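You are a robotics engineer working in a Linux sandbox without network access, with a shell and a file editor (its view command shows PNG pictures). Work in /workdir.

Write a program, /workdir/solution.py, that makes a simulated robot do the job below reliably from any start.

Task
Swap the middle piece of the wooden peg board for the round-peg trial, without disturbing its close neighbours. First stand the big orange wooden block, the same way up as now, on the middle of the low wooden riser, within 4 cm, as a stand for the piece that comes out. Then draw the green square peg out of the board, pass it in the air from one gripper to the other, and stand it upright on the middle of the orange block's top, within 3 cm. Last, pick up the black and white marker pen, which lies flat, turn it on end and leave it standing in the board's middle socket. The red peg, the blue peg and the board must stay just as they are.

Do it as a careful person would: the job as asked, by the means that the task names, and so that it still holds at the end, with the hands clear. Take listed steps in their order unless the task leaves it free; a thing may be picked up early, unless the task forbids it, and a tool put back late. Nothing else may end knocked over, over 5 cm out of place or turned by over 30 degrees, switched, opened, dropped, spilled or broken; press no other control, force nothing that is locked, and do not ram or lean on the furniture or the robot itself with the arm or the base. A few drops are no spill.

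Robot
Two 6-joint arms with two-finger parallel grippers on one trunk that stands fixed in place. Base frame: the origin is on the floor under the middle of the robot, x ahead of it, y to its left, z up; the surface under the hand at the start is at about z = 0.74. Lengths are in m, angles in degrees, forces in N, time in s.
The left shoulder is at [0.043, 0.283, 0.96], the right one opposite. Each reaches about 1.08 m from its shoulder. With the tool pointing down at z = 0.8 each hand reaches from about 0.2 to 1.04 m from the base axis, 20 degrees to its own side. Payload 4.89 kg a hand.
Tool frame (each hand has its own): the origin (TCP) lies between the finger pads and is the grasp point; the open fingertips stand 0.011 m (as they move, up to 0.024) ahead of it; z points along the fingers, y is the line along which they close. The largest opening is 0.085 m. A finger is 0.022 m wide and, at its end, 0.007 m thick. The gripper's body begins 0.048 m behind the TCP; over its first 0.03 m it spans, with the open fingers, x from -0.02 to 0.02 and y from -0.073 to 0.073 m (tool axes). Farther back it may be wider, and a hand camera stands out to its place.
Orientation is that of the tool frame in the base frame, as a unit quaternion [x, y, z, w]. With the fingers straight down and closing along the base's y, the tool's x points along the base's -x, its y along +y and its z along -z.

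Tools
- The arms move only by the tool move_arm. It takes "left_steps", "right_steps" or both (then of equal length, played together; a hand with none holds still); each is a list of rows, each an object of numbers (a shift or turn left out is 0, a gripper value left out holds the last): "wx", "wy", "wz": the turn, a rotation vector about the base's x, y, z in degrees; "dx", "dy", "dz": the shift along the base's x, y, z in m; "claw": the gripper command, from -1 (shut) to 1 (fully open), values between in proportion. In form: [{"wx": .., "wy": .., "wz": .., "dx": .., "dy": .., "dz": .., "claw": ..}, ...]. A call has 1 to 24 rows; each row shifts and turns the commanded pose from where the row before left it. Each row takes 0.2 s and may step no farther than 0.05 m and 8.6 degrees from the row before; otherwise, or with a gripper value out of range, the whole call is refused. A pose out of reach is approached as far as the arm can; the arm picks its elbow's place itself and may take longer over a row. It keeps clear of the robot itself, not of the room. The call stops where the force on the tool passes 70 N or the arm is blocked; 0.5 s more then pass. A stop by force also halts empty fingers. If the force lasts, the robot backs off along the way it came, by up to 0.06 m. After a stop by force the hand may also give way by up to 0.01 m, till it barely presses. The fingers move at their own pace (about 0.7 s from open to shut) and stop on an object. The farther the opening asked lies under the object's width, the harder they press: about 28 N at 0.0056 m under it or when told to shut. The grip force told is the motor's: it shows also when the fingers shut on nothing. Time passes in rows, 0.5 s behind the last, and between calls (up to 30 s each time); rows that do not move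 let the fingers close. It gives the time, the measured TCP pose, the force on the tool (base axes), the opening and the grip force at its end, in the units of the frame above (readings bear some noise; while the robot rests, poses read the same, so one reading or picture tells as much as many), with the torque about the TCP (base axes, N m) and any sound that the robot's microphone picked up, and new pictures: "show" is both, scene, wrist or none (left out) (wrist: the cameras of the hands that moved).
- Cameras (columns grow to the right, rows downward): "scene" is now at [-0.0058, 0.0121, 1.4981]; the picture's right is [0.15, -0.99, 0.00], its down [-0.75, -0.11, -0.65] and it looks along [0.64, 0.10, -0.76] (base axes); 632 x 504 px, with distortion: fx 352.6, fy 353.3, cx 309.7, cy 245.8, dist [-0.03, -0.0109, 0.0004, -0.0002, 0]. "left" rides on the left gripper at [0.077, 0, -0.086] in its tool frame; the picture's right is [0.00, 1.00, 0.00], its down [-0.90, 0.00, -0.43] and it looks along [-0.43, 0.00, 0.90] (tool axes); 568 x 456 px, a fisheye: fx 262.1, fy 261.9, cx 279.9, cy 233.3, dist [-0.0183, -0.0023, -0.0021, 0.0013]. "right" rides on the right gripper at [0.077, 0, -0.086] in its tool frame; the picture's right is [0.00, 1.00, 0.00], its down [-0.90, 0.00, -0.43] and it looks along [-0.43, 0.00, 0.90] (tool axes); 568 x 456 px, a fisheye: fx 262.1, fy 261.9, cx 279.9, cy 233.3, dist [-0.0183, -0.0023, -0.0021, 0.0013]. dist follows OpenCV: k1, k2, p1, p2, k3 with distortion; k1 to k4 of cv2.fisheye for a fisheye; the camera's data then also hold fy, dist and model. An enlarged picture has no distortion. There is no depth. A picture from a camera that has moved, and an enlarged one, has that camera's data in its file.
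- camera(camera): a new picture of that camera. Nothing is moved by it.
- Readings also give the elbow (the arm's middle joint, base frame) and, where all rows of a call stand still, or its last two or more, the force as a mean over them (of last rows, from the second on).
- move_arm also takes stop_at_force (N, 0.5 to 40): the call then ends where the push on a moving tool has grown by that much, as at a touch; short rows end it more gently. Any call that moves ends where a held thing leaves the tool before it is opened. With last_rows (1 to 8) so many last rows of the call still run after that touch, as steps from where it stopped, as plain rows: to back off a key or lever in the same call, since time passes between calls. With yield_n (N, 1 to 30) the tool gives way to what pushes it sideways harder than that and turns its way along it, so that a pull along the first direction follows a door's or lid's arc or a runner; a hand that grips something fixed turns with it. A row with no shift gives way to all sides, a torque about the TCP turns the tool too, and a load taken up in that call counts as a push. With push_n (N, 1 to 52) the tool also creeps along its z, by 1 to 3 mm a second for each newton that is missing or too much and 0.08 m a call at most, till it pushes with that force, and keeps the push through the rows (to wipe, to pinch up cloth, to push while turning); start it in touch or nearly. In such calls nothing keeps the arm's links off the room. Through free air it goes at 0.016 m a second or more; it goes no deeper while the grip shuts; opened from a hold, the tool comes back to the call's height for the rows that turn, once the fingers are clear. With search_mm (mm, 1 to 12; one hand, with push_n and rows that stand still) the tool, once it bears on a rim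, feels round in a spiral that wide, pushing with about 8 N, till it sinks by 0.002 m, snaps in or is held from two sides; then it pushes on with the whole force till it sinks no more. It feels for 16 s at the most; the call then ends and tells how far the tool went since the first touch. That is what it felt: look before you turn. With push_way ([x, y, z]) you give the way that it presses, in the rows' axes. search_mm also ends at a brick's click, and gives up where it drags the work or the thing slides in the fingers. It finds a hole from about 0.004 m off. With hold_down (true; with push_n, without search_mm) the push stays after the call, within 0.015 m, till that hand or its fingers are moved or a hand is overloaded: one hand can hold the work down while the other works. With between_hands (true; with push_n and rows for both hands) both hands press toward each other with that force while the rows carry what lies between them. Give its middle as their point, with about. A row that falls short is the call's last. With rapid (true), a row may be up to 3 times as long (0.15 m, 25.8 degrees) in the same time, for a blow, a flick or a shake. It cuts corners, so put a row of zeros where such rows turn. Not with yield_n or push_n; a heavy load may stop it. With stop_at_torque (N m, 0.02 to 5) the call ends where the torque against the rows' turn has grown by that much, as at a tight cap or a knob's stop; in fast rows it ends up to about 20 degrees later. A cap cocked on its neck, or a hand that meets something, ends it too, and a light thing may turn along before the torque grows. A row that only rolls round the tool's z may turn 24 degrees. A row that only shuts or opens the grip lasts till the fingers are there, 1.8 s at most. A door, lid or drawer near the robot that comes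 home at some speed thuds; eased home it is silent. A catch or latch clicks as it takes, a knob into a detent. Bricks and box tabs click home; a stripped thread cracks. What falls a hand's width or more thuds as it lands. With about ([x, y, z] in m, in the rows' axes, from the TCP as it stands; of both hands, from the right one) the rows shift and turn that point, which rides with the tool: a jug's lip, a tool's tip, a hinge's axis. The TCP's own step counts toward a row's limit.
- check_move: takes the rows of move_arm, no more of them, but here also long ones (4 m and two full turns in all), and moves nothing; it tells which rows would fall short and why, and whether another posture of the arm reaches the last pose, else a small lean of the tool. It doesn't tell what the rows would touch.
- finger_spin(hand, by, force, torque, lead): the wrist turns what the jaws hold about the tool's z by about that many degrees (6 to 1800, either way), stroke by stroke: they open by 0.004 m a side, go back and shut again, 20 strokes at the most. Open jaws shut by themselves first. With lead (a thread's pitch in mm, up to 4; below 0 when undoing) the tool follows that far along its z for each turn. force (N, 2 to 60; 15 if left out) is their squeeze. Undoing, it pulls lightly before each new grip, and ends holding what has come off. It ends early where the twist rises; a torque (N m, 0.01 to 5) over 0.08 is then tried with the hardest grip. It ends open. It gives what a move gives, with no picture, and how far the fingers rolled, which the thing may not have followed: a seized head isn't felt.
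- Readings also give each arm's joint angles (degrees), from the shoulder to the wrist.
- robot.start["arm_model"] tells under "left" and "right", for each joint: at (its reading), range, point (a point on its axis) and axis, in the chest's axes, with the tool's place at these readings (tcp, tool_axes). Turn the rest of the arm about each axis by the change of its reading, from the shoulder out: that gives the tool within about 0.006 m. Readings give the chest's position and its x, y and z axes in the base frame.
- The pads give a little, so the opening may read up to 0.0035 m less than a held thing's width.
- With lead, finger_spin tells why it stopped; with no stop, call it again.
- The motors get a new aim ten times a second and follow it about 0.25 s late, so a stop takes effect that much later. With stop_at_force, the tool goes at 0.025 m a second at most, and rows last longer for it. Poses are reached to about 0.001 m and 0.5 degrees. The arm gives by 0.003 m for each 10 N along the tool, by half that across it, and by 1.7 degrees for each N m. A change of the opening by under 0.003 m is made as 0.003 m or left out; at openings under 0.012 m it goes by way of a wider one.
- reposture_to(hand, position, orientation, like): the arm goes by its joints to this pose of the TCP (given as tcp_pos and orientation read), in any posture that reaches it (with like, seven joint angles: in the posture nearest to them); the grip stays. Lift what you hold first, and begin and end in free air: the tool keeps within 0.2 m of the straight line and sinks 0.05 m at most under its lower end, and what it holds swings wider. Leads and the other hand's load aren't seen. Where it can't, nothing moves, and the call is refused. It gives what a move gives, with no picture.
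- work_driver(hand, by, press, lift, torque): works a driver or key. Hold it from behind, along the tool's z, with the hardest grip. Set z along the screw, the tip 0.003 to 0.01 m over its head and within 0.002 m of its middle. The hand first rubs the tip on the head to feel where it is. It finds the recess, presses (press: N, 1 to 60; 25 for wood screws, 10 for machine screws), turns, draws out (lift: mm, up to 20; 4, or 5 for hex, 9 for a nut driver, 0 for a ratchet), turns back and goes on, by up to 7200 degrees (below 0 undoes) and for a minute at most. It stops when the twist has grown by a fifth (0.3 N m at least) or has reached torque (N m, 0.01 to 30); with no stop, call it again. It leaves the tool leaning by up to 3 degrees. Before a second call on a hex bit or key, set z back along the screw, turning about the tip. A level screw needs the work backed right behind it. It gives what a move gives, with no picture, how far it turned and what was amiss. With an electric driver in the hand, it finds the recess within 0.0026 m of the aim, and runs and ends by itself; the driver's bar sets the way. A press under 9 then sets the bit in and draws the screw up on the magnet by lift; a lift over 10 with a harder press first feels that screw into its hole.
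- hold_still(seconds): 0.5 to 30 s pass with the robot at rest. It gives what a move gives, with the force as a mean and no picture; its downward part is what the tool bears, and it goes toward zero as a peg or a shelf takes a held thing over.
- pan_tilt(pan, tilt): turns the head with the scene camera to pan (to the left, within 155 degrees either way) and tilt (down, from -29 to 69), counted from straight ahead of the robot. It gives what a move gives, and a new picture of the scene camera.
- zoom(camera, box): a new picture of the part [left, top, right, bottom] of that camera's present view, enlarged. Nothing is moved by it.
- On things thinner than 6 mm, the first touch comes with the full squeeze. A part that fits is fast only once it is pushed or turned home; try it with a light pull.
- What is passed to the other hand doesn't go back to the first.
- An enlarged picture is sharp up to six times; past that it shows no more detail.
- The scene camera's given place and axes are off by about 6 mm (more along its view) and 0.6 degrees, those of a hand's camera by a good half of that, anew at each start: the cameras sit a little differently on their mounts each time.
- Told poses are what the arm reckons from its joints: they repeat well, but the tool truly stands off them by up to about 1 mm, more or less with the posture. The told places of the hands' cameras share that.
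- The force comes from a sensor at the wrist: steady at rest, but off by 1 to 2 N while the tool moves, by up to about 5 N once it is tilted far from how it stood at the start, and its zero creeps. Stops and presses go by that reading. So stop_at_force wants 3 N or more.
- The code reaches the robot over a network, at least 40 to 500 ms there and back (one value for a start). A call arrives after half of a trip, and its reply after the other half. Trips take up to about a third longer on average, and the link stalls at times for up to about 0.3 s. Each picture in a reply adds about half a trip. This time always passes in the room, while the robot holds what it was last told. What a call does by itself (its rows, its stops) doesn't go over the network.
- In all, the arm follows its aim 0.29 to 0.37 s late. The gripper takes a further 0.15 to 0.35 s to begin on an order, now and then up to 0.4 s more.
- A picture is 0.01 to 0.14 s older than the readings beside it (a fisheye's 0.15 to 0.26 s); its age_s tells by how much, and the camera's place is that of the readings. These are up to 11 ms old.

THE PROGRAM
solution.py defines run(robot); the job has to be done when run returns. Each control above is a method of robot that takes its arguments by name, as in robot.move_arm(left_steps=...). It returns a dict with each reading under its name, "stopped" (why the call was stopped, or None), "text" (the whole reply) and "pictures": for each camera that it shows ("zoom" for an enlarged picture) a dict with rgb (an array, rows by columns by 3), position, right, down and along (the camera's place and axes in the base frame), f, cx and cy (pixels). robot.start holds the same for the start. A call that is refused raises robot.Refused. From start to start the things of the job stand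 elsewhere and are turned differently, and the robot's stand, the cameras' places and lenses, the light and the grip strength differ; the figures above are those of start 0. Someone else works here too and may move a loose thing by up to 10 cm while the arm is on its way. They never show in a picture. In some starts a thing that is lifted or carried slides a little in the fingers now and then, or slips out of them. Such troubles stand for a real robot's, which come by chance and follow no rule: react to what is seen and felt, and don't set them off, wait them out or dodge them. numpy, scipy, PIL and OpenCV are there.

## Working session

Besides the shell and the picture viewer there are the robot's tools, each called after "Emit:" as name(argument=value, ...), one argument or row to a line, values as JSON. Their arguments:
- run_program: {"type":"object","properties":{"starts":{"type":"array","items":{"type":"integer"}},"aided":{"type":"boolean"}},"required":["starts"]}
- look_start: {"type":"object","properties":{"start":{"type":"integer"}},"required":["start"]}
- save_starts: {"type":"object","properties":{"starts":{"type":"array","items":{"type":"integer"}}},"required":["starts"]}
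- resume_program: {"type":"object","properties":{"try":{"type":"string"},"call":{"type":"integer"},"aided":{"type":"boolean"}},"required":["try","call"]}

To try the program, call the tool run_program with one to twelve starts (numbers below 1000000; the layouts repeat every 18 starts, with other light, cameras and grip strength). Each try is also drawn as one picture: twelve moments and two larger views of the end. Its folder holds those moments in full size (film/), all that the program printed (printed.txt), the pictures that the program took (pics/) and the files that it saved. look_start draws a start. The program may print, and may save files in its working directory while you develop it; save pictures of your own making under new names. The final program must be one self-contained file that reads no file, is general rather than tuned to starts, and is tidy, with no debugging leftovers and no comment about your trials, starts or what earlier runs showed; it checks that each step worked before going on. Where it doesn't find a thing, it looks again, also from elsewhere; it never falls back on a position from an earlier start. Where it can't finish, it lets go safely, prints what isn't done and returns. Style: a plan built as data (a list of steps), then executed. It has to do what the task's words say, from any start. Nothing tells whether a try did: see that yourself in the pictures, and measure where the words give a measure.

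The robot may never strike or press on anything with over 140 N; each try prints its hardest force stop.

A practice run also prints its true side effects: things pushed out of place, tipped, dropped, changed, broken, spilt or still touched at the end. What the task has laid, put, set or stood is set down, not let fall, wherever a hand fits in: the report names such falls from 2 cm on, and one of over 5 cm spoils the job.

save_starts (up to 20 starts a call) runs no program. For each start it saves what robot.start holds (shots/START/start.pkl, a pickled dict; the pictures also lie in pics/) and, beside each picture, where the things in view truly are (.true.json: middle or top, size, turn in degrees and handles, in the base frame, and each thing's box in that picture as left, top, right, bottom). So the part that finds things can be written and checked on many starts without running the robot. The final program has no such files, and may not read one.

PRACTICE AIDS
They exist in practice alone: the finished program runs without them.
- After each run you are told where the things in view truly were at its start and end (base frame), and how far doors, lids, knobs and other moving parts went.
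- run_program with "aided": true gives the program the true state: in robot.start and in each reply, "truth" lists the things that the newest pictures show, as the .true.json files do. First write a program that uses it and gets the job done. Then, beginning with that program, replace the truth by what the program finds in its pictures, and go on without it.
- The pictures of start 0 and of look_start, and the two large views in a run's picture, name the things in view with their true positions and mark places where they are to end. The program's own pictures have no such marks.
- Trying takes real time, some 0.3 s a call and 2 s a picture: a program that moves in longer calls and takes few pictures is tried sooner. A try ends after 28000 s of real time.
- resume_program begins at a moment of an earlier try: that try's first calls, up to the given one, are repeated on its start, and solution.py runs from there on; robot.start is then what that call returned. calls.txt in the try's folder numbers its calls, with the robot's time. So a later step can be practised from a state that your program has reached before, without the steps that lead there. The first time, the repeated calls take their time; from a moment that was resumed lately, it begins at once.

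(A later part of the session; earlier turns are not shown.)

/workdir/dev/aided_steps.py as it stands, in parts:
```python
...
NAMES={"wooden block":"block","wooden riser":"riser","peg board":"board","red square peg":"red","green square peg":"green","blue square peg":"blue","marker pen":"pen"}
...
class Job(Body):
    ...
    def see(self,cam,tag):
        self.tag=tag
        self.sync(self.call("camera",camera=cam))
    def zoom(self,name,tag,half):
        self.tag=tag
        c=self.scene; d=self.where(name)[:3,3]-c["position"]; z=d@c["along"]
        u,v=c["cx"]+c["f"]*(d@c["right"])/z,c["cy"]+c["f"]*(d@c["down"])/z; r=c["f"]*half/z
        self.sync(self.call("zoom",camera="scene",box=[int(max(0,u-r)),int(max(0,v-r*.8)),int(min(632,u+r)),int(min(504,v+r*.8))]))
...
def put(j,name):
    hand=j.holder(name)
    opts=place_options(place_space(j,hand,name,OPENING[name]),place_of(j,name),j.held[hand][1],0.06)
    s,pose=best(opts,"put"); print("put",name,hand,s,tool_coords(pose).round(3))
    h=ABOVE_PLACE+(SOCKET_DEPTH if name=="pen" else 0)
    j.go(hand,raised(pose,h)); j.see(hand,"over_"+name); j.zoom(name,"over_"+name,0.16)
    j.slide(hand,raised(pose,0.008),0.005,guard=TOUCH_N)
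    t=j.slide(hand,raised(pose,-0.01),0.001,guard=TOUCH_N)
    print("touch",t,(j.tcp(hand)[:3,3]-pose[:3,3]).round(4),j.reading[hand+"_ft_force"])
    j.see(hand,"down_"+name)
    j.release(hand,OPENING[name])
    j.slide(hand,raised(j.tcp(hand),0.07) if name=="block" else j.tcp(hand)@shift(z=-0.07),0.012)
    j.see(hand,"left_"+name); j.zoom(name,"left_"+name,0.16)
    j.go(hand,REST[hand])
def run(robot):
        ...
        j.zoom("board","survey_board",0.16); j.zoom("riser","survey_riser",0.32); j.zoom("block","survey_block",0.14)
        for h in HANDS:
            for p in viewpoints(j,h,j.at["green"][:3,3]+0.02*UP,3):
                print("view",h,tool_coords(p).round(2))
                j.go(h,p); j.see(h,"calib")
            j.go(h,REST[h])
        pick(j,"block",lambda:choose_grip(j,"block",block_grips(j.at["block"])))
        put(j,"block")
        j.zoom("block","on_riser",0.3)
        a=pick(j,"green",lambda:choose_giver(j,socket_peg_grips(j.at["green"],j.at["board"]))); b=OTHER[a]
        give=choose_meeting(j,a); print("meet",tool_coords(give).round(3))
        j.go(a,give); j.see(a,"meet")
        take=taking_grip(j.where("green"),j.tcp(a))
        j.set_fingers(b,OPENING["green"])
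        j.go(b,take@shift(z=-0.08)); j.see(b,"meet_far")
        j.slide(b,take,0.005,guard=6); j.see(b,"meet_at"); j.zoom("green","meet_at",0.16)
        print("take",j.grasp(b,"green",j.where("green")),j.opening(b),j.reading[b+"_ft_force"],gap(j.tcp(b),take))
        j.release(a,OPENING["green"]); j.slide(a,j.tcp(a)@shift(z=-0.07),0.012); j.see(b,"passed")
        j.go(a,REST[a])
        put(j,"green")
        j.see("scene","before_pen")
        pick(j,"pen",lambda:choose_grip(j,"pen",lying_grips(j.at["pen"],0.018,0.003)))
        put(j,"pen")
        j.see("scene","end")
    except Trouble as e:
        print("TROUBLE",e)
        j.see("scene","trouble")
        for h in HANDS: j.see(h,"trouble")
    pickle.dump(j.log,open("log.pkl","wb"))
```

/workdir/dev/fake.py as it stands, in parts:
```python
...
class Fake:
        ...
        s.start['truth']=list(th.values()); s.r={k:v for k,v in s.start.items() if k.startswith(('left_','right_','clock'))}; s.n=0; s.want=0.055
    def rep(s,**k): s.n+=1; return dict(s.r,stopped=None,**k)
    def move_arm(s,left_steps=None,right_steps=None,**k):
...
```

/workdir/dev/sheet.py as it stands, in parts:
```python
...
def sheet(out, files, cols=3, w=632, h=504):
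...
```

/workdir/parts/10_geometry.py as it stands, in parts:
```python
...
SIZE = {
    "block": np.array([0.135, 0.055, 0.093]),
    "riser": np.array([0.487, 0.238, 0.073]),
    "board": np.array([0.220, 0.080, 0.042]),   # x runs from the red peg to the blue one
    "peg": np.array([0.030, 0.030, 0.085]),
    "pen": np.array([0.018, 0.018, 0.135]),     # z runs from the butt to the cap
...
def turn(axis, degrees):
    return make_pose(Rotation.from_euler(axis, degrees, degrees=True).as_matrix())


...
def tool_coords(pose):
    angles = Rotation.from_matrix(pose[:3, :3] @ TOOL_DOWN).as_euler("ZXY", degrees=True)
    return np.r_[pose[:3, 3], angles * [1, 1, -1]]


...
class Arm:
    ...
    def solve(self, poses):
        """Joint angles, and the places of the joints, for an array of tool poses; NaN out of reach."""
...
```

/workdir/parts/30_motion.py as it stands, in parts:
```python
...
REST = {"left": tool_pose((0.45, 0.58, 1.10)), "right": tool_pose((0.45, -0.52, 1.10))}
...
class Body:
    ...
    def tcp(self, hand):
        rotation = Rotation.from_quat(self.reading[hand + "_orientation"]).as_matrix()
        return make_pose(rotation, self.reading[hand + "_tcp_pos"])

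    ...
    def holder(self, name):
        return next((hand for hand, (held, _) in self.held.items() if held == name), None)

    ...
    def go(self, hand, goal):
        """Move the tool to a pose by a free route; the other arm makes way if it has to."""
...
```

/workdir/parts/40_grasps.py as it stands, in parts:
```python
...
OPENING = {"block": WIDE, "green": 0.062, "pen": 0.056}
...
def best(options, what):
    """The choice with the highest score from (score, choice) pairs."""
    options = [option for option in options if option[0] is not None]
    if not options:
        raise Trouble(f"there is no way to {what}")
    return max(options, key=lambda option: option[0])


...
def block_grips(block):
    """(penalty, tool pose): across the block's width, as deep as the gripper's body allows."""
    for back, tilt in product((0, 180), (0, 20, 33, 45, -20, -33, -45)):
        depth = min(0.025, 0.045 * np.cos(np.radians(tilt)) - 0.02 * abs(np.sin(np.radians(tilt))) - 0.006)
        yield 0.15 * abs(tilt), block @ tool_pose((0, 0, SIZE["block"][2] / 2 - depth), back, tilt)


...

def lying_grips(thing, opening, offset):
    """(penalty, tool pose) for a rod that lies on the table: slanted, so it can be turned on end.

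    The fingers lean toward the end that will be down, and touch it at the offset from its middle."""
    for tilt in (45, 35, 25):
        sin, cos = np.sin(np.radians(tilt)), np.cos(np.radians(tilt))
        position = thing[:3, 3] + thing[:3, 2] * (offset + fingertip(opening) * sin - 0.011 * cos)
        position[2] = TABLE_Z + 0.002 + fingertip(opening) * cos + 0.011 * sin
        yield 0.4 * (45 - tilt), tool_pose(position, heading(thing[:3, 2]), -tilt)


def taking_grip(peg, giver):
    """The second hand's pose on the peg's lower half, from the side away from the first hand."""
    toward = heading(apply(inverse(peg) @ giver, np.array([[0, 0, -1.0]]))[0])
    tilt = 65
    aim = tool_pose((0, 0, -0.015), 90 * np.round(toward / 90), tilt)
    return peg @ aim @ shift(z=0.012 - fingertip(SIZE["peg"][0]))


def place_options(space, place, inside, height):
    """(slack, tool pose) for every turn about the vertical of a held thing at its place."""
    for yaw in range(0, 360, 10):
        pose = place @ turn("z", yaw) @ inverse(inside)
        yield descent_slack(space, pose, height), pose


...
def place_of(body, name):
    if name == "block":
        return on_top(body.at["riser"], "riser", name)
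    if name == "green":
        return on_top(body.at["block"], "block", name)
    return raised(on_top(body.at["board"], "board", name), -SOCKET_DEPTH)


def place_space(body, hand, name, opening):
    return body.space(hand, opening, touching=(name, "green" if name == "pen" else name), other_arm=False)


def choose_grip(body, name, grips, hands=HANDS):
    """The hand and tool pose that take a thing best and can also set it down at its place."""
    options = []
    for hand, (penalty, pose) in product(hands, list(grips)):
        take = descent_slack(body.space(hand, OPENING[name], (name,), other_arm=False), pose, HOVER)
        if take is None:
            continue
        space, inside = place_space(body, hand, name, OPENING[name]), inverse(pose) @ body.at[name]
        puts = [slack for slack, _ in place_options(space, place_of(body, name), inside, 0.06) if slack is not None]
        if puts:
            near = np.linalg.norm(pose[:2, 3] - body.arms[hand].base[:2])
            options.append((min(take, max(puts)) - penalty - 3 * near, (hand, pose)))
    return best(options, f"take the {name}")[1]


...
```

View /workdir/runs/003_start0/film.png

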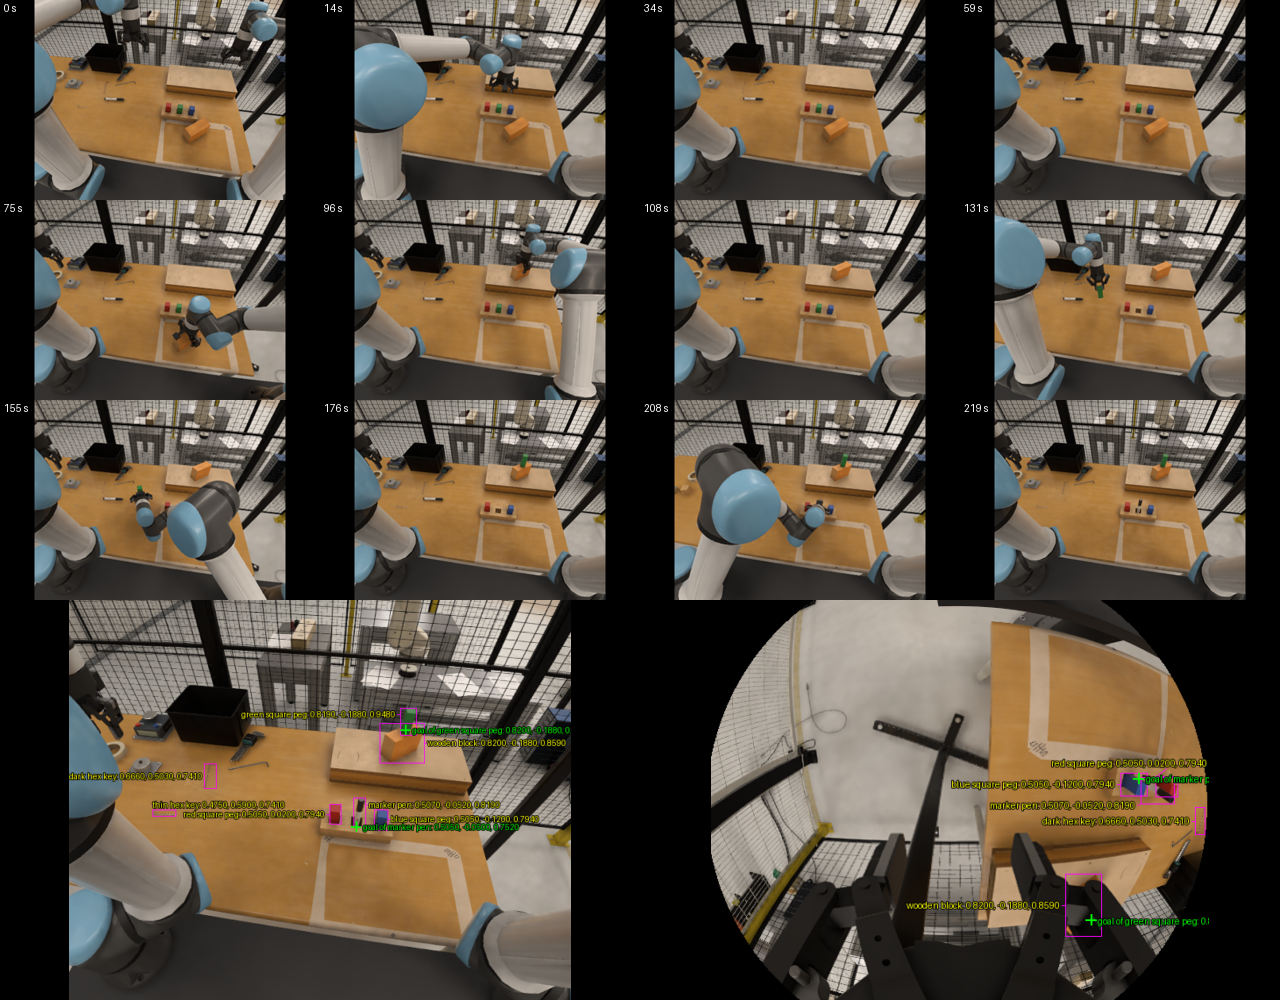

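```bash
cd /workdir; ls runs/003_start0 runs/003_start8/pics | head -60 | tr '\n' ' '; grep -v "camera\|zoom" runs/003_start0/printed.txt | cut -c1-170 | head -50
```

```text
runs/003_start0: calls.txt film film.png log.pkl pics printed.txt solution.py  runs/003_start8/pics: 000_left.json 000_left.png 000_right.json 000_right.png 000_scene.json 000_scene.png 004_scene.json 004_scene.png 005_left.json 005_left.png 006_right.json 006_right.png 007_zoom.json 007_zoom.png 008_zoom.json 008_zoom.png 009_zoom.json 009_zoom.png 012_left.json 012_left.png 015_left.json 015_left.png 020_left.json 020_left.png 025_right.json 025_right.png 027_right.json 027_right.png 030_right.json 030_right.png 037_left.json 037_left.png 040_left.json 040_left.png 042_left.json 042_left.png 050_left.json 050_left.png 052_left.json 052_left.png 055_left.json 055_left.png 062_left.json 062_left.png 065_left.json 065_left.png 067_left.json 067_left.png 076_left.json 076_left.png view left [ 0.52 -0.05  0.94 -0.    0.   -0.  ]
view left [  0.5   -0.03   0.94 120.     0.    -0.  ]
view left [   0.49   -0.06    0.94 -150.      0.     -0.  ]
view right [ 0.52 -0.05  0.94 -0.    0.   -0.  ]
view right [  0.5   -0.03   0.94 120.     0.    -0.  ]
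view right [   0.5    -0.07    0.94 -120.      0.     -0.  ]
pick block right [  0.386  -0.149   0.808 -52.      0.     -0.   ]
  62.6 move_arm   calib  | block MOVED [0.381, -0.145, 0.787] -52.0 0
pick block right [  0.343  -0.117   0.808 -52.      0.     -0.   ]
  64.7 move_arm   hover_block  | block MOVED [0.324, -0.101, 0.786] -52.0 0
  66.6 move_arm   hover_block  | block MOVED [0.324, -0.101, 0.786] -52.0 0
pick block right [  0.324  -0.101   0.808 -52.      0.     -0.   ]
grasp True 0.0548 27.4
  81.6 move_arm   at_block  | block in right [-1. -0. 20.] z 0.821 tilt 0 w 0.0548 F [-0.6, 0.2, -4.2]
put block right 25.93989685553742 [  0.821  -0.188   0.88  129.896  -0.151  -0.309]
  86.4 move_arm   lifted_block  | block in right [-0.  1. 21.] z 0.822 tilt 0 w 0.0548 F [-0.5, 0.3, -3.6]
  90.9 move_arm   lifted_block  | block in right [-0. -0. 21.] z 0.885 tilt 0 w 0.0548 F [-0.7, 0.6, -3.8]
  93.1 move_arm   over_block  | block in right [-1. -0. 20.] z 0.868 tilt 0 w 0.0548 F [-0.1, 0.4, -3.3]
   stopped: stopped in row 14 (right hand): the force on the tool changed by as much as was asked; the commanded pose now lies on the row's line, as far along as the tool
  96.5 move_arm   over_block  | block in right [-1.  0. 20.] z 0.86 tilt 0 w 0.0548 F [-1.3, 0.5, -2.3]
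  97.7 hold_still over_block  | block in right [-1.  0. 20.] z 0.86 tilt 0 w 0.0548 F [-1.2, 0.5, -2.7]
touch True [ 0.0005 -0.0001 -0.0001] [-1.2, 0.5, -2.7]
pick green left [  0.505  -0.05    0.836  90.      0.    -12.   ]
grasp True 0.0299 27.4
 126.2 move_arm   at_green  | green in left [-8. -0. 41.] z 0.844 tilt 0 w 0.0299 F [0.1, 0.0, -0.7]
meet [  0.561   0.2     0.897  19.975   0.242 -11.937]
 131.5 move_arm   lifted_green  | green in left [-9. -0. 43.] z 0.853 tilt 0 w 0.0299 F [-0.3, -0.8, -0.5]
 133.6 move_arm   meet  | green in left [-9. -0. 43.] z 0.854 tilt 1 w 0.0299 F [-0.3, -1.0, -0.3]
 138.7 move_arm   meet  | green in left [-9. -0. 43.] z 0.854 tilt 1 w 0.0299 F [-0.4, -1.1, -0.3]
 143.4 move_arm   meet_far  | green in left [-9. -0. 43.] z 0.854 tilt 0 w 0.0299 F [-0.3, -0.7, -0.4]
 145.7 move_arm   meet_at  | green in left [-9. -0. 44.] z 0.853 tilt 1 w 0.0299 F [-0.1, -1.4, -0.5]
 146.9 hold_still meet_at  | green in left [-9. -0. 44.] z 0.853 tilt 1 w 0.0299 F [-0.1, -1.0, -0.2]
take True 0.0299 [-0.6, 0.2, -1.5] (np.float64(0.0010329575473926175), np.float64(0.2711993694901381))
 148.4 move_arm   meet_at  | green in right [-11.   0.   5.] z 0.853 tilt 1 w 0.0299 F [-0.5, 0.2, -1.1]
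 151.1 move_arm   meet_at  | green in right [-11.   0.   5.] z 0.853 tilt 1 w 0.0299 F [-0.4, 0.4, -0.9]
 154.8 move_arm   passed  | green in right [-11.   0.   5.] z 0.853 tilt 1 w 0.0299 F [-0.5, 0.5, -1.2]
put green right 26.264155334846436 [ 0.811 -0.188  0.938 -0.262  0.036 65.218]
 160.2 move_arm   passed  | green in right [-11.   0.   6.] z 0.971 tilt 1 w 0.0299 F [-1.2, 0.4, -0.5]
 162.4 move_arm   over_green  | green in right [-11.   0.   5.] z 0.954 tilt 1 w 0.0299 F [-1.0, 1.3, -0.5]
   stopped: stopped in row 11 (right hand): the force on the tool changed by as much as was asked; the commanded pose now lies on the row's line, as far along as the tool
 165.4 move_arm   over_green  | green in right [-12.   0.   5.] z 0.949 tilt 1 w 0.0299 F [-1.1, 0.9, 1.3]
 166.6 hold_still over_green  | green in right [-12.   0.   5.] z 0.949 tilt 1 w 0.0299 F [-0.9, 0.7, 0.7]
touch True [-0.0003 -0.0004  0.0022] [-0.9, 0.7, 0.7]
pick pen left [  0.562   0.389   0.767 -84.      0.    -45.   ]
grasp True 0.0168 27.9
 192.8 move_arm   at_pen  | pen in left [-4. -1. 21.] z 0.784 tilt 1 w 0.0168 F [0.4, -0.1, 0.5]
put pen left 25.89428043102898 [ 0.487 -0.047  0.832 -9.885  0.253 44.717]
 197.4 move_arm   lifted_pen  | pen in left [-5. -2. 21.] z 0.809 tilt 36 w 0.0168 F [0.6, -0.3, -0.1]
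 201.7 move_arm   lifted_pen  | pen in left [-5. -1. 23.] z 0.874 tilt 90 w 0.0168 F [0.2, 1.2, 1.3]
 205.1 move_arm   over_pen  | pen in left [-5. -1. 23.] z 0.826 tilt 90 w 0.0168 F [0.3, 1.0, 1.5]
```

```bash
cd /workdir; cat > dev/logsheet.py <<'E'
import sys,pickle
from PIL import Image, ImageDraw
# usage: logsheet.py cols width run:tag[,tag...] ...
cols,w=int(sys.argv[1]),int(sys.argv[2]); h=int(w*0.8)
ims=[]
for a in sys.argv[3:]:
    run,tags=a.split(':'); L=pickle.load(open(f'/workdir/runs/{run}/log.pkl','rb'))
    for i,e in enumerate(L):
        if e['tag'] in tags.split(',') or str(i) in tags.split(','):
            for c,p in e['pictures'].items(): ims.append((f'{run} {i} {e["tag"]} {c}',Image.fromarray(p['rgb'])))
W=Image.new('RGB',(w*cols,h*((len(ims)+cols-1)//cols)))
for k,(t,im) in enumerate(ims):
    s=min(w/im.width,h/im.height); im=im.resize((int(im.width*s),int(im.height*s)),Image.LANCZOS)
    ImageDraw.Draw(im).text((3,3),t,fill=(255,255,0)); W.paste(im,(w*(k%cols),h*(k//cols)))
W.save('/workdir/dev/sheet.png')
E
python3 dev/logsheet.py 4 470 003_start0:hover_block,at_block,over_block,hover_green,lifted_green,meet_far,meet_at,over_green,hover_pen,over_pen 003_start8:12,14
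```

```text
(no output)
```

View /workdir/dev/sheet.png

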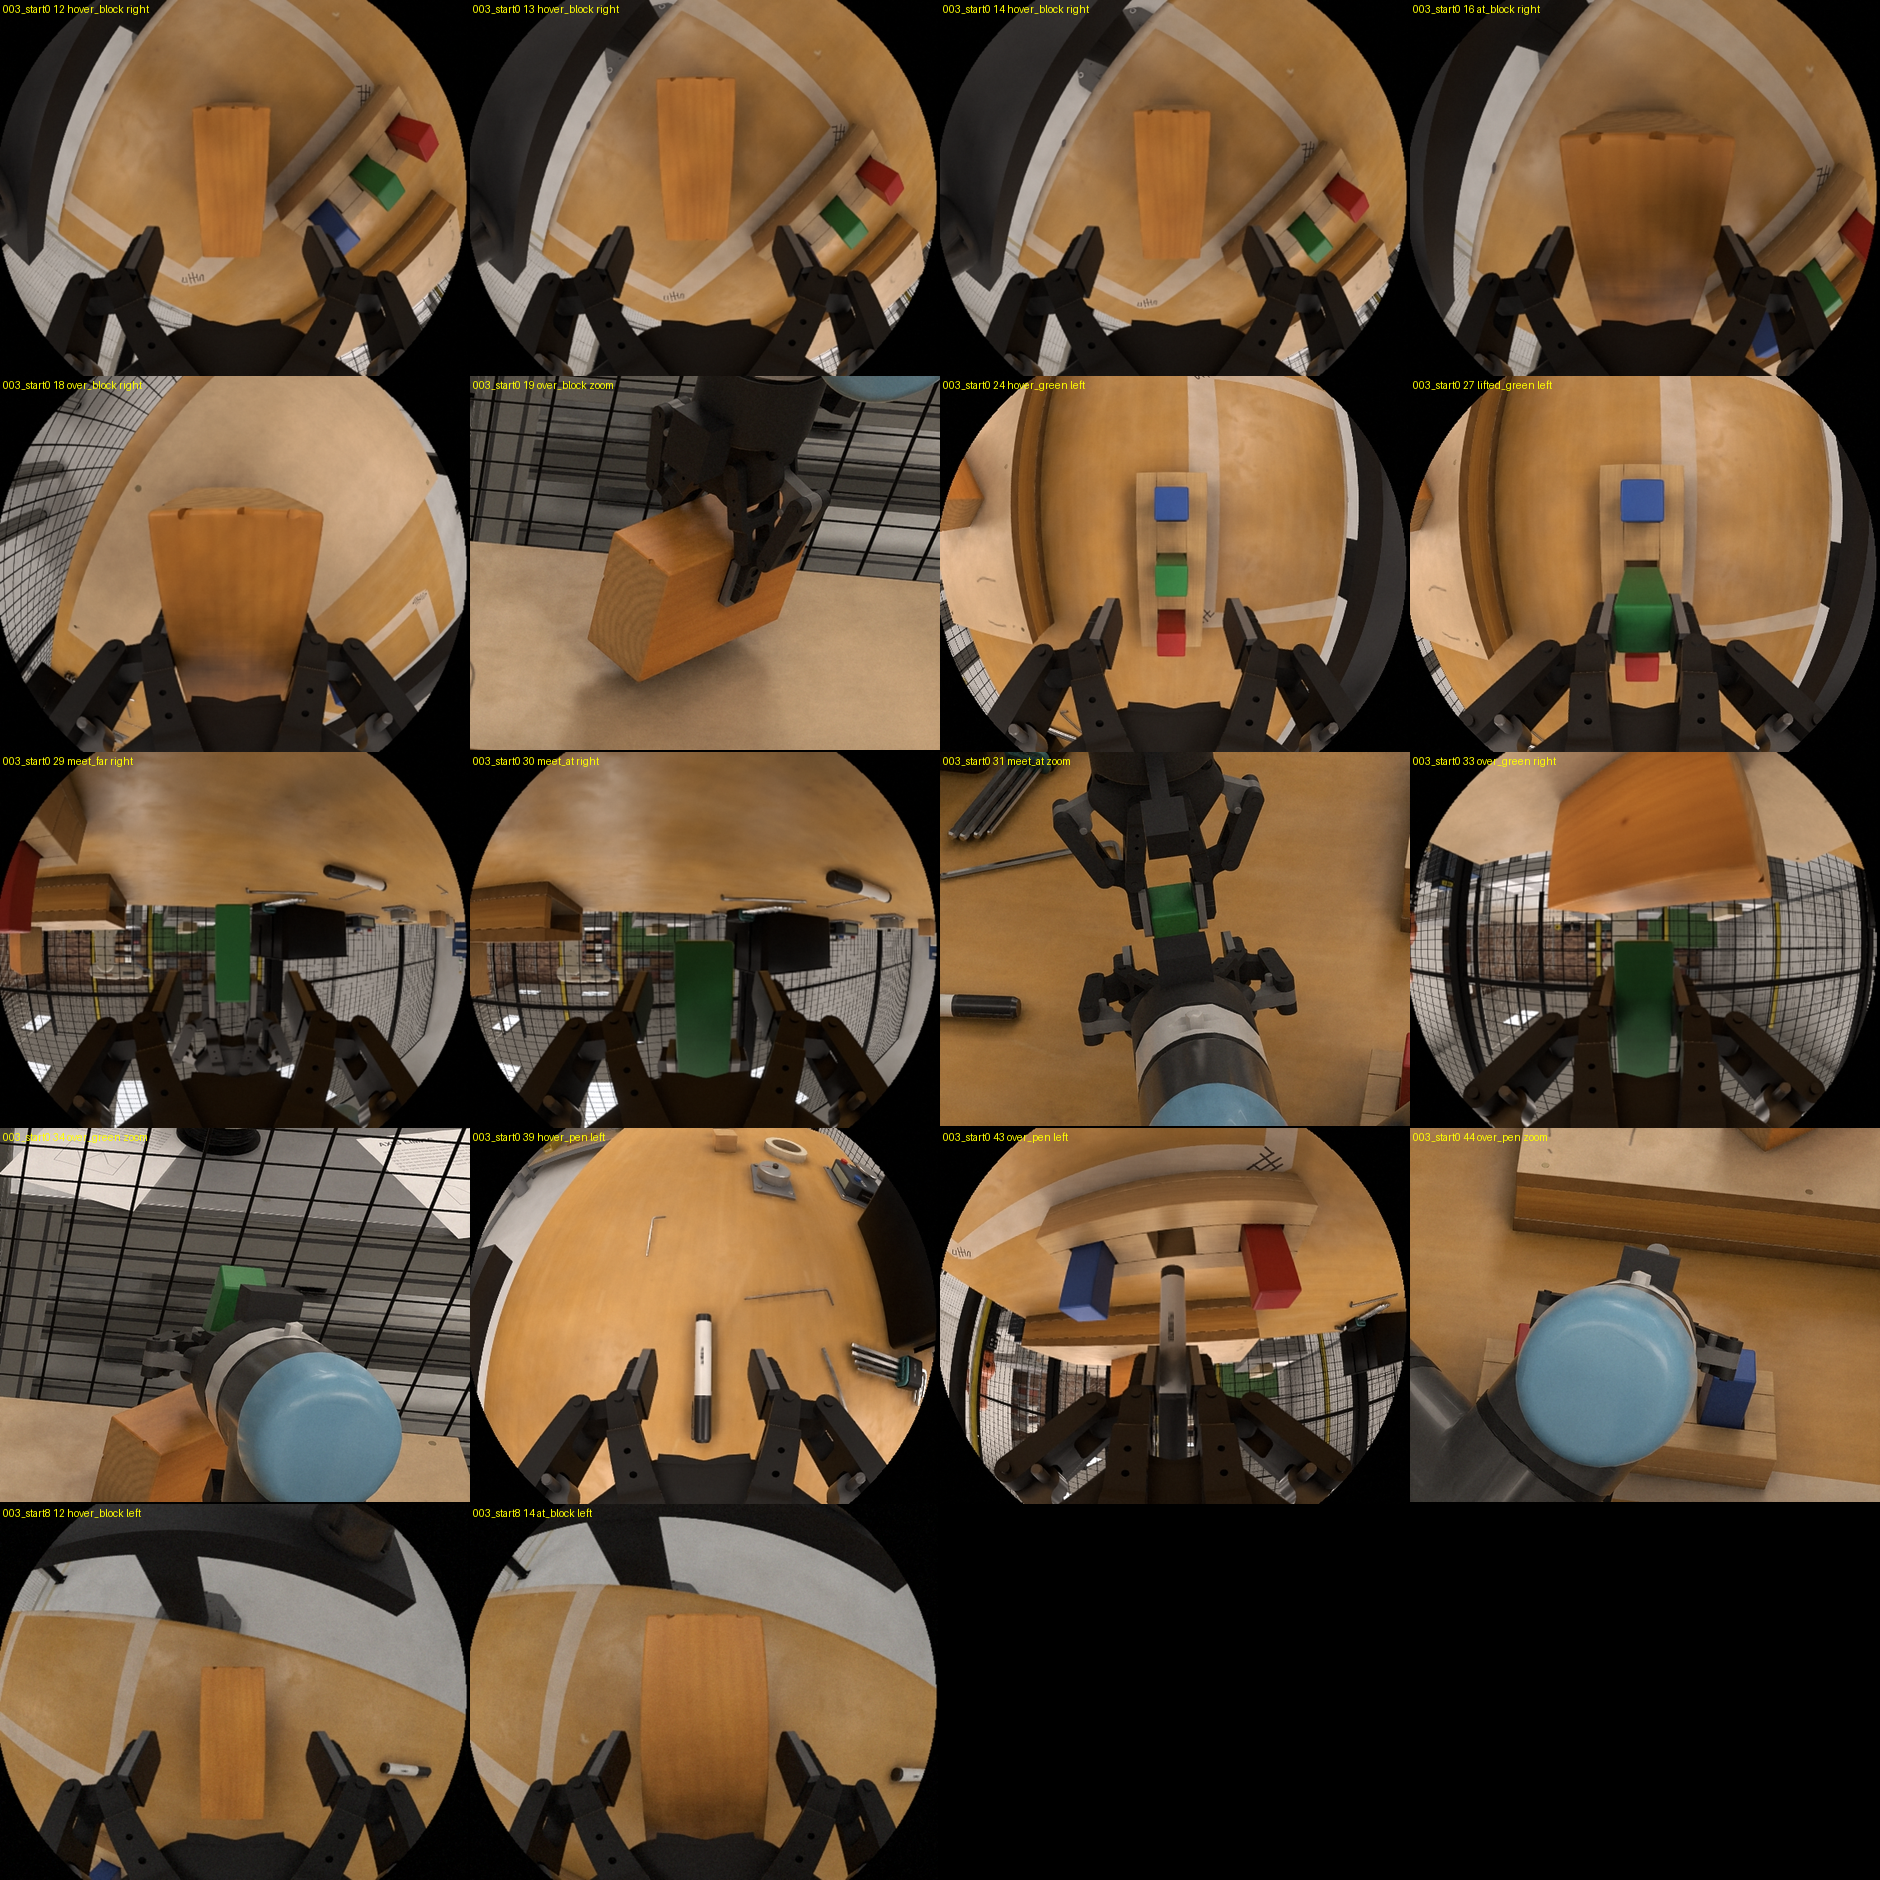

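```bash
cd /workdir; python3 - <<'E'
p='parts/40_grasps.py'; s=open(p).read()
s=s.replace('''as deep as the gripper's body allows."""
    for back, tilt in product((0, 180), (0, 20, 33, 45, -20, -33, -45)):
        depth = min(0.025, 0.045 * np.cos(np.radians(tilt)) - 0.02 * abs(np.sin(np.radians(tilt))) - 0.006)
        yield 0.15 * abs(tilt),''','''as deep as the fingers' links allow."""
    for back, tilt in product((0, 180), (0, 18, 28, 36, 44, -18, -28, -36, -44)):
        depth = 0.03 * np.cos(np.radians(tilt)) - 0.0195 * abs(np.sin(np.radians(tilt))) - 0.004
        yield 0.3 * abs(tilt),''')
s=s.replace('''def lying_grips(thing, opening, offset):''','''def lying_grips(thing, opening, offset, penalty=0.0):''').replace("yield 0.4 * (45 - tilt),","yield penalty + 0.6 * (45 - tilt),")
s=s.replace('''    for yaw in range(0, 360, 10):
        pose = place @''','''    if inside[2, 2] > 0:
        place = place @ turn("x", 180)
    for yaw in range(0, 360, 10):
        pose = place @''')
s=s.replace('''def taking_grip(''','''def pen_grips(pen):
    """Either end may go down; the butt is the broader one to stand on."""
    yield from lying_grips(pen, SIZE["pen"][0], 0.003)
    yield from lying_grips(pen @ turn("x", 180), SIZE["pen"][0], 0.003, penalty=8.0)


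def taking_grip(''')
s=s.replace('''def choose_grip(''','''def choose_place(body, name):
    """The tool pose that sets a held thing down at its place, with little rolling of the wrist."""
    hand = body.holder(name)
    space, arm = place_space(body, hand, name, OPENING[name]), body.arms[hand]
    options = [(slack, pose) for slack, pose in place_options(space, place_of(body, name), body.held[hand][1], 0.06)
               if slack is not None]
    rolls = arm.solve(np.array([body.tcp(hand)] + [pose for _, pose in options]))[0][:, 5]
    return best([(slack - 0.01 * abs(roll - rolls[0]), pose) for (slack, pose), roll in zip(options, rolls[1:])],
                f"set the {name} down")[1]


def choose_grip(''')
open(p,'w').write(s)
p='dev/aided_steps.py'; s=open(p).read()
s=s.replace('lying_grips(j.at["pen"],0.018,0.003)','pen_grips(j.at["pen"])')
s=s.replace('''    opts=place_options(place_space(j,hand,name,OPENING[name]),place_of(j,name),j.held[hand][1],0.06)
    s,pose=best(opts,"put"); print("put",name,hand,s,tool_coords(pose).round(3))''','''    pose=choose_place(j,name); print("put",name,hand,j.held[hand][1][2,2]>0,tool_coords(pose).round(3))''')
s=s.replace('''j.see(hand,"over_"+name); j.zoom(name,"over_"+name,0.16)''','''j.see(hand,"over_"+name)''')
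s=s.replace('''; j.zoom("green","meet_at",0.16)''','')
s=s.replace('''    j.see(hand,"left_"+name); j.zoom(name,"left_"+name,0.16)
    j.go(hand,REST[hand])''','''    j.see(hand,"left_"+name)
    j.go(hand,REST[hand]); j.zoom(name,"placed_"+name,0.3 if name=="block" else 0.16)''').replace('''        j.zoom("block","on_riser",0.3)\n''','')
s=s.replace('''        j.see("scene","end")''','''        j.see("scene","end"); print("END",[(t["name"],t["tilt"]) for t in j.reading["truth"] if t["name"] in NAMES and "tilt" in t and t["tilt"]])''')
s=s.replace('''    pickle.dump''','''    print("."*10+"\\n"*3000)\n    pickle.dump''')
open(p,'w').write(s)
E
cat parts/10_geometry.py parts/30_motion.py parts/40_grasps.py dev/aided_steps.py > solution.py; sed -i 's/def rep(s,\*\*k): s.n+=1; return dict(s.r,stopped=None,\*\*k)/def rep(s,**k): s.n+=1; return dict(s.r,stopped=None,truth=[],**k)/' dev/fake.py; python3 dev/fake.py $(seq 0 17) | grep -E "===|TROUBLE|put pen|pick [bp]|Error" | awk '{printf "%s; ", $0} /put pen|TROUBLE/{print ""}' | sed 's/  */ /g; s/\(\.[0-9][0-9]\)[0-9]*/\1/g' | cut -c1-420
```

```text
===== 0; pick block right [ 0.38 -0.14 0.80 -52. 0. -0. ]; pick pen left [ 0.56 0.38 0.76 -84. 0. -45. ]; put pen left False [ 0.50 -0.03 0.83 -90. 0. 45. ]; 
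===== 1; pick block right [ 0.34 -0.05 0.81 33. 0. -18. ]; pick pen right [ 0.54 0.21 0.76 -166. 0. -45. ]; put pen right False [ 0.60 -0.06 0.83 110. 0. 45. ]; 
===== 2; pick block right [ 0.37 -0.13 0.80 -102. 0. -0. ]; pick pen left [ 0.62 0.2 0.76 -101. -0. -45. ]; put pen left False [ 0.59 -0.08 0.83 -90. -0. 45. ]; 
===== 3; pick block left [ 0.40 0.02 0.81 -37. 0. 18. ]; pick pen left [ 0.47 0.52 0.76 -87. 0. -45. ]; put pen left False [ 0.58 0.20 0.83 -90. 0. 45. ]; 
===== 4; pick block right [ 0.30 -0.08 0.81 48. 0. -18. ]; pick pen left [ 0.29 0.23 0.76 25. 0. -45. ]; put pen left True [ 0.56 -0.02 0.83 -10. -0. 45. ]; 
===== 5; pick block right [ 0.31 -0.05 0.80 57. 0. -0. ]; pick pen left [ 0.37 0.36 0.76 70. 0. -45. ]; put pen left True [ 0.48 0. 0.83 0. -0. 45. ]; 
===== 6; pick block right [ 0.35 -0.04 0.81 61. 0. -18. ]; pick pen right [ 0.41 0.21 0.76 125. 0. -45. ]; put pen right False [ 0.62 -0.04 0.83 70. 0. 45. ]; 
===== 7; pick block left [ 0.43 0.23 0.82 13. 0. -44. ]; pick pen left [ 0.42 0.48 0.76 -21. 0. -45. ]; put pen left True [ 0.66 0.18 0.83 -10. 0. 45. ]; 
===== 8; pick block left [ 0.43 0.29 0.82 13. 0. -36. ]; pick pen left [ 0.44 0.60 0.76 90. 0. -45. ]; put pen left False [ 0.66 0.23 0.83 10. 0. 45. ]; 
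===== 9; pick block right [ 0.46 -0.16 0.80 -102. 0. -0. ]; pick pen left [ 0.44 0.25 0.76 -128. 0. -45. ]; put pen left False [ 0.56 -0.13 0.83 -110. -0. 45. ]; 
===== 10; pick block right [ 0.38 -0.20 0.81 -87. -0. 18. ]; pick pen left [ 0.35 0.30 0.76 70. 0. -45. ]; put pen left False [ 0.61 -0.10 0.83 -10. -0. 45. ]; 
===== 11; pick block right [ 0.38 -0.14 0.80 -55. 0. -0. ]; pick pen left [ 0.30 0.24 0.76 -3. 0. -45. ]; put pen left True [ 0.56 -0.07 0.83 -10. 0. 45. ]; 
===== 12; pick block left [ 0.38 0.27 0.81 13. 0. -28. ]; pick pen left [ 0.49 0.38 0.76 -126. 0. -45. ]; put pen left False [ 0.63 0.23 0.83 -110. 0. 45. ]; 
===== 13; pick block right [ 0.34 -0.04 0.82 -86. 0. 36. ]; pick pen left [ 0.56 0.45 0.76 12. -0. -45. ]; put pen left False [ 0.66 0.04 0.83 -10. 0. 45. ]; 
===== 14; pick block left [ 0.47 -0.01 0.81 -71. 0. 28. ]; pick pen left [ 0.35 0.32 0.76 59. 0. -45. ]; put pen left False [ 0.61 0.14 0.83 10. 0. 45. ]; 
===== 15; pick block left [ 0.43 0.24 0.82 13. 0. -44. ]; pick pen left [ 0.45 0.58 0.76 42. 0. -45. ]; put pen left False [ 0.66 0.19 0.83 -10. 0. 45. ]; 
===== 16; pick block right [ 0.38 0.05 0.81 13. 0. 18. ]; pick pen right [ 0.51 0.18 0.76 151. 0. -45. ]; put pen right False [ 0.63 -0.01 0.83 110. 0. 45. ]; 
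===== 17; pick block left [ 0.43 0.25 0.82 13. 0. -44. ]; pick pen left [ 0.53 0.40 0.76 -111. 0. -45. ]; put pen left False [ 0.68 0.21 0.83 -100. -0. 45. ]; 
```

Emit:
run_program(
  starts=[1,2,3,4,7,8],
  aided=true,
)

```text
start 1: the program ran to its end; ended at 132 s after 75 calls; force stops 0; side effects: peg is still touched; picture: runs/004_start1/film.png
truly, at the start (base frame, m): wooden block middle [0.344, -0.057, 0.786], turned -147.0 degrees; wooden riser top [0.915, -0.188, 0.813], turned -90.0 degrees; green square peg middle [0.599, -0.05, 0.794], turned -90.0 degrees; marker pen middle [0.557, 0.216, 0.749], turned -166.0 degrees; middle peg socket top [0.599, -0.05, 0.752], turned -90.0 degrees; red square peg middle [0.599, 0.02, 0.794], turned -90.0 degrees; blue square peg middle [0.599, -0.12, 0.794], turned -90.0 degrees; loose 5 mm hex key middle [0.775, 0.371, 0.742], turned -65.0 degrees; 4 mm hex key middle [0.878, 0.393, 0.749], turned -101.0 degrees; 6 mm hex key middle [0.882, 0.394, 0.749], turned -101.0 degrees; dark hex key middle [0.716, 0.503, 0.741], turned 15.0 degrees; 7 mm hex key middle [0.886, 0.4, 0.746], turned -101.0 degrees; hex key holder middle [0.924, 0.41, 0.755], turned -101.0 degrees; 8 mm hex key middle [0.893, 0.411, 0.747], turned -101.0 degrees; peg board middle [0.599, -0.05, 0.761], turned -90.0 degrees; wooden riser middle [0.915, -0.188, 0.776], turned -90.0 degrees
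truly, at the end (base frame, m): wooden block middle [0.915, -0.188, 0.859], turned 80.0 degrees; wooden riser top [0.915, -0.188, 0.813], turned -90.0 degrees; green square peg middle [0.405, 0.08, 0.855], turned -160.0 degrees; marker pen middle [0.557, 0.216, 0.749], turned -166.0 degrees; middle peg socket top [0.599, -0.05, 0.752], turned -90.0 degrees; red square peg middle [0.599, 0.02, 0.794], turned -90.0 degrees; blue square peg middle [0.599, -0.12, 0.794], turned -90.0 degrees; peg board middle [0.599, -0.05, 0.761], turned -90.0 degrees; thin hex key middle [0.525, 0.59, 0.741], turned 97.0 degrees

start 2: the program ran to its end; ended at 218 s after 111 calls; force stops 0; side effects: none; picture: runs/004_start2/film.png
truly, at the start (base frame, m): wooden block middle [0.375, -0.136, 0.786], turned 78.0 degrees; wooden riser top [0.908, -0.238, 0.813], turned -90.0 degrees; green square peg middle [0.592, -0.1, 0.794], turned -90.0 degrees; marker pen middle [0.626, 0.212, 0.749], turned -101.0 degrees; middle peg socket top [0.592, -0.1, 0.752], turned -90.0 degrees; red square peg middle [0.592, -0.03, 0.794], turned -90.0 degrees; blue square peg middle [0.592, -0.17, 0.794], turned -90.0 degrees; loose 5 mm hex key middle [0.775, 0.321, 0.742], turned -65.0 degrees; dark hex key middle [0.716, 0.453, 0.741], turned 15.0 degrees; 4 mm hex key middle [0.878, 0.343, 0.749], turned -101.0 degrees; 6 mm hex key middle [0.882, 0.344, 0.749], turned -101.0 degrees; 7 mm hex key middle [0.886, 0.35, 0.746], turned -101.0 degrees; hex key holder middle [0.924, 0.36, 0.755], turned -101.0 degrees; 8 mm hex key middle [0.893, 0.361, 0.747], turned -101.0 degrees; peg board middle [0.592, -0.1, 0.761], turned -90.0 degrees
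truly, at the end (base frame, m): wooden block middle [0.909, -0.238, 0.859], turned 70.0 degrees; wooden riser top [0.908, -0.238, 0.813], turned -90.0 degrees; green square peg middle [0.909, -0.238, 0.948], turned 180.0 degrees; marker pen middle [0.591, -0.1, 0.819], turned -82.0 degrees; middle peg socket top [0.592, -0.1, 0.752], turned -90.0 degrees; red square peg middle [0.592, -0.03, 0.794], turned -90.0 degrees; blue square peg middle [0.592, -0.17, 0.794], turned -90.0 degrees; thin hex key middle [0.525, 0.54, 0.741], turned 97.0 degrees
truly, parts that move: socket screw turns from 0 (shut) to 270 (open) degrees: 0 at the start, 0 to 0 on the way, 0 at the end

start 3: the program ran to its end; ended at 75 s after 40 calls; force stops 0; side effects: none; picture: runs/004_start3/film.png
truly, at the start (base frame, m): wooden block middle [0.409, 0.022, 0.786], turned 143.0 degrees; wooden riser top [0.896, 0.049, 0.813], turned -90.0 degrees; green square peg middle [0.58, 0.187, 0.794], turned -90.0 degrees; marker pen middle [0.471, 0.54, 0.749], turned -87.0 degrees; middle peg socket top [0.58, 0.187, 0.752], turned -90.0 degrees; red square peg middle [0.58, 0.257, 0.794], turned -90.0 degrees; blue square peg middle [0.58, 0.117, 0.794], turned -90.0 degrees; peg board middle [0.58, 0.187, 0.761], turned -90.0 degrees; thin hex key middle [0.475, 0.69, 0.741], turned 97.0 degrees; dark hex key middle [0.666, 0.603, 0.741], turned 15.0 degrees; loose 5 mm hex key middle [0.725, 0.471, 0.742], turned -65.0 degrees; wooden riser middle [0.896, 0.049, 0.776], turned -90.0 degrees
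truly, at the end (base frame, m): wooden block middle [0.53, 0.006, 0.786], turned 150.0 degrees; wooden riser top [0.896, 0.049, 0.813], turned -90.0 degrees; green square peg middle [0.58, 0.187, 0.794], turned -90.0 degrees; marker pen middle [0.471, 0.54, 0.749], turned -87.0 degrees; middle peg socket top [0.58, 0.187, 0.752], turned -90.0 degrees; red square peg middle [0.58, 0.257, 0.794], turned -90.0 degrees; blue square peg middle [0.58, 0.117, 0.794], turned -90.0 degrees; peg board middle [0.58, 0.187, 0.761], turned -90.0 degrees; wooden riser middle [0.896, 0.049, 0.776], turned -90.0 degrees

start 4: the program ran to its end; ended at 110 s after 47 calls; force stops 0; side effects: block tipped; block was dropped, not set down; wooden block was let fall 8 cm into its place; picture: runs/004_start4/film.png
truly, at the start (base frame, m): wooden block middle [0.301, -0.088, 0.786], turned 48.0 degrees; wooden riser top [0.896, -0.163, 0.813], turned -90.0 degrees; green square peg middle [0.58, -0.025, 0.794], turned -90.0 degrees; marker pen middle [0.281, 0.228, 0.749], turned -155.0 degrees; middle peg socket top [0.58, -0.025, 0.752], turned -90.0 degrees; red square peg middle [0.58, 0.045, 0.794], turned -90.0 degrees; blue square peg middle [0.58, -0.095, 0.794], turned -90.0 degrees; peg board middle [0.58, -0.025, 0.761], turned -90.0 degrees; loose 5 mm hex key middle [0.725, 0.321, 0.742], turned -65.0 degrees; wooden riser middle [0.896, -0.163, 0.776], turned -90.0 degrees; 4 mm hex key middle [0.828, 0.343, 0.749], turned -101.0 degrees
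truly, at the end (base frame, m): wooden block middle [0.666, -0.227, 0.767], turned 87.0 degrees; wooden riser top [0.897, -0.163, 0.813], turned -90.0 degrees; green square peg middle [0.58, -0.025, 0.794], turned -90.0 degrees; marker pen middle [0.281, 0.228, 0.749], turned -155.0 degrees; middle peg socket top [0.58, -0.025, 0.752], turned -90.0 degrees; red square peg middle [0.58, 0.045, 0.794], turned -90.0 degrees; blue square peg middle [0.58, -0.095, 0.794], turned -90.0 degrees; wooden riser middle [0.897, -0.163, 0.776], turned -90.0 degrees; peg board middle [0.58, -0.025, 0.761], turned -90.0 degrees; thin hex key middle [0.475, 0.54, 0.741], turned 97.0 degrees; dark hex key middle [0.666, 0.453, 0.741], turned 15.0 degrees
truly, parts that move: socket screw turns from 0 (shut) to 270 (open) degrees: 0 at the start, 0 to 0 on the way, 0 at the end

start 7: the program ran to its end; ended at 243 s after 106 calls; force stops 0; side effects: none; picture: runs/004_start7/film.png
truly, at the start (base frame, m): wooden block middle [0.439, 0.232, 0.786], turned 13.0 degrees; wooden riser top [0.996, 0.04, 0.813], turned -90.0 degrees; green square peg middle [0.68, 0.179, 0.794], turned -90.0 degrees; marker pen middle [0.409, 0.489, 0.749], turned 159.0 degrees; middle peg socket top [0.68, 0.179, 0.752], turned -90.0 degrees; red square peg middle [0.68, 0.249, 0.794], turned -90.0 degrees; blue square peg middle [0.68, 0.109, 0.794], turned -90.0 degrees; thin hex key middle [0.575, 0.64, 0.741], turned 97.0 degrees; dark hex key middle [0.766, 0.553, 0.741], turned 15.0 degrees; peg board middle [0.68, 0.179, 0.761], turned -90.0 degrees
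truly, at the end (base frame, m): wooden block middle [0.995, 0.04, 0.859], turned 130.0 degrees; wooden riser top [0.996, 0.04, 0.813], turned -90.0 degrees; green square peg middle [0.995, 0.04, 0.948], turned -10.0 degrees; marker pen middle [0.679, 0.18, 0.819], turned -15.0 degrees; middle peg socket top [0.68, 0.179, 0.752], turned -90.0 degrees; red square peg middle [0.68, 0.249, 0.794], turned -90.0 degrees; blue square peg middle [0.68, 0.109, 0.794], turned -90.0 degrees

start 8: the program ran to its end; ended at 213 s after 99 calls; force stops 0; side effects: none; picture: runs/004_start8/film.png
truly, at the start (base frame, m): wooden block middle [0.439, 0.293, 0.786], turned 13.0 degrees; wooden riser top [0.996, 0.101, 0.813], turned -90.0 degrees; green square peg middle [0.68, 0.24, 0.794], turned -90.0 degrees; marker pen middle [0.441, 0.595, 0.749], turned 90.0 degrees; middle peg socket top [0.68, 0.24, 0.752], turned -90.0 degrees; red square peg middle [0.68, 0.31, 0.794], turned -90.0 degrees; blue square peg middle [0.68, 0.17, 0.794], turned -90.0 degrees; thin hex key middle [0.575, 0.69, 0.741], turned 97.0 degrees; dark hex key middle [0.766, 0.603, 0.741], turned 15.0 degrees; peg board middle [0.68, 0.24, 0.761], turned -90.0 degrees; loose 5 mm hex key middle [0.825, 0.471, 0.742], turned -65.0 degrees
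truly, at the end (base frame, m): wooden block middle [0.997, 0.099, 0.859], turned 140.0 degrees; wooden riser top [0.996, 0.101, 0.813], turned -90.0 degrees; green square peg middle [0.997, 0.098, 0.948], turned -10.0 degrees; marker pen middle [0.478, 0.366, 0.749], turned 59.0 degrees; middle peg socket top [0.68, 0.24, 0.752], turned -90.0 degrees; red square peg middle [0.68, 0.31, 0.794], turned -90.0 degrees; blue square peg middle [0.68, 0.17, 0.794], turned -90.0 degrees; peg board middle [0.68, 0.24, 0.761], turned -90.0 degrees; thin hex key middle [0.575, 0.69, 0.741], turned 97.0 degrees; loose 5 mm hex key middle [0.825, 0.471, 0.742], turned -65.0 degrees; dark hex key middle [0.766, 0.603, 0.741], turned 15.0 degrees
```

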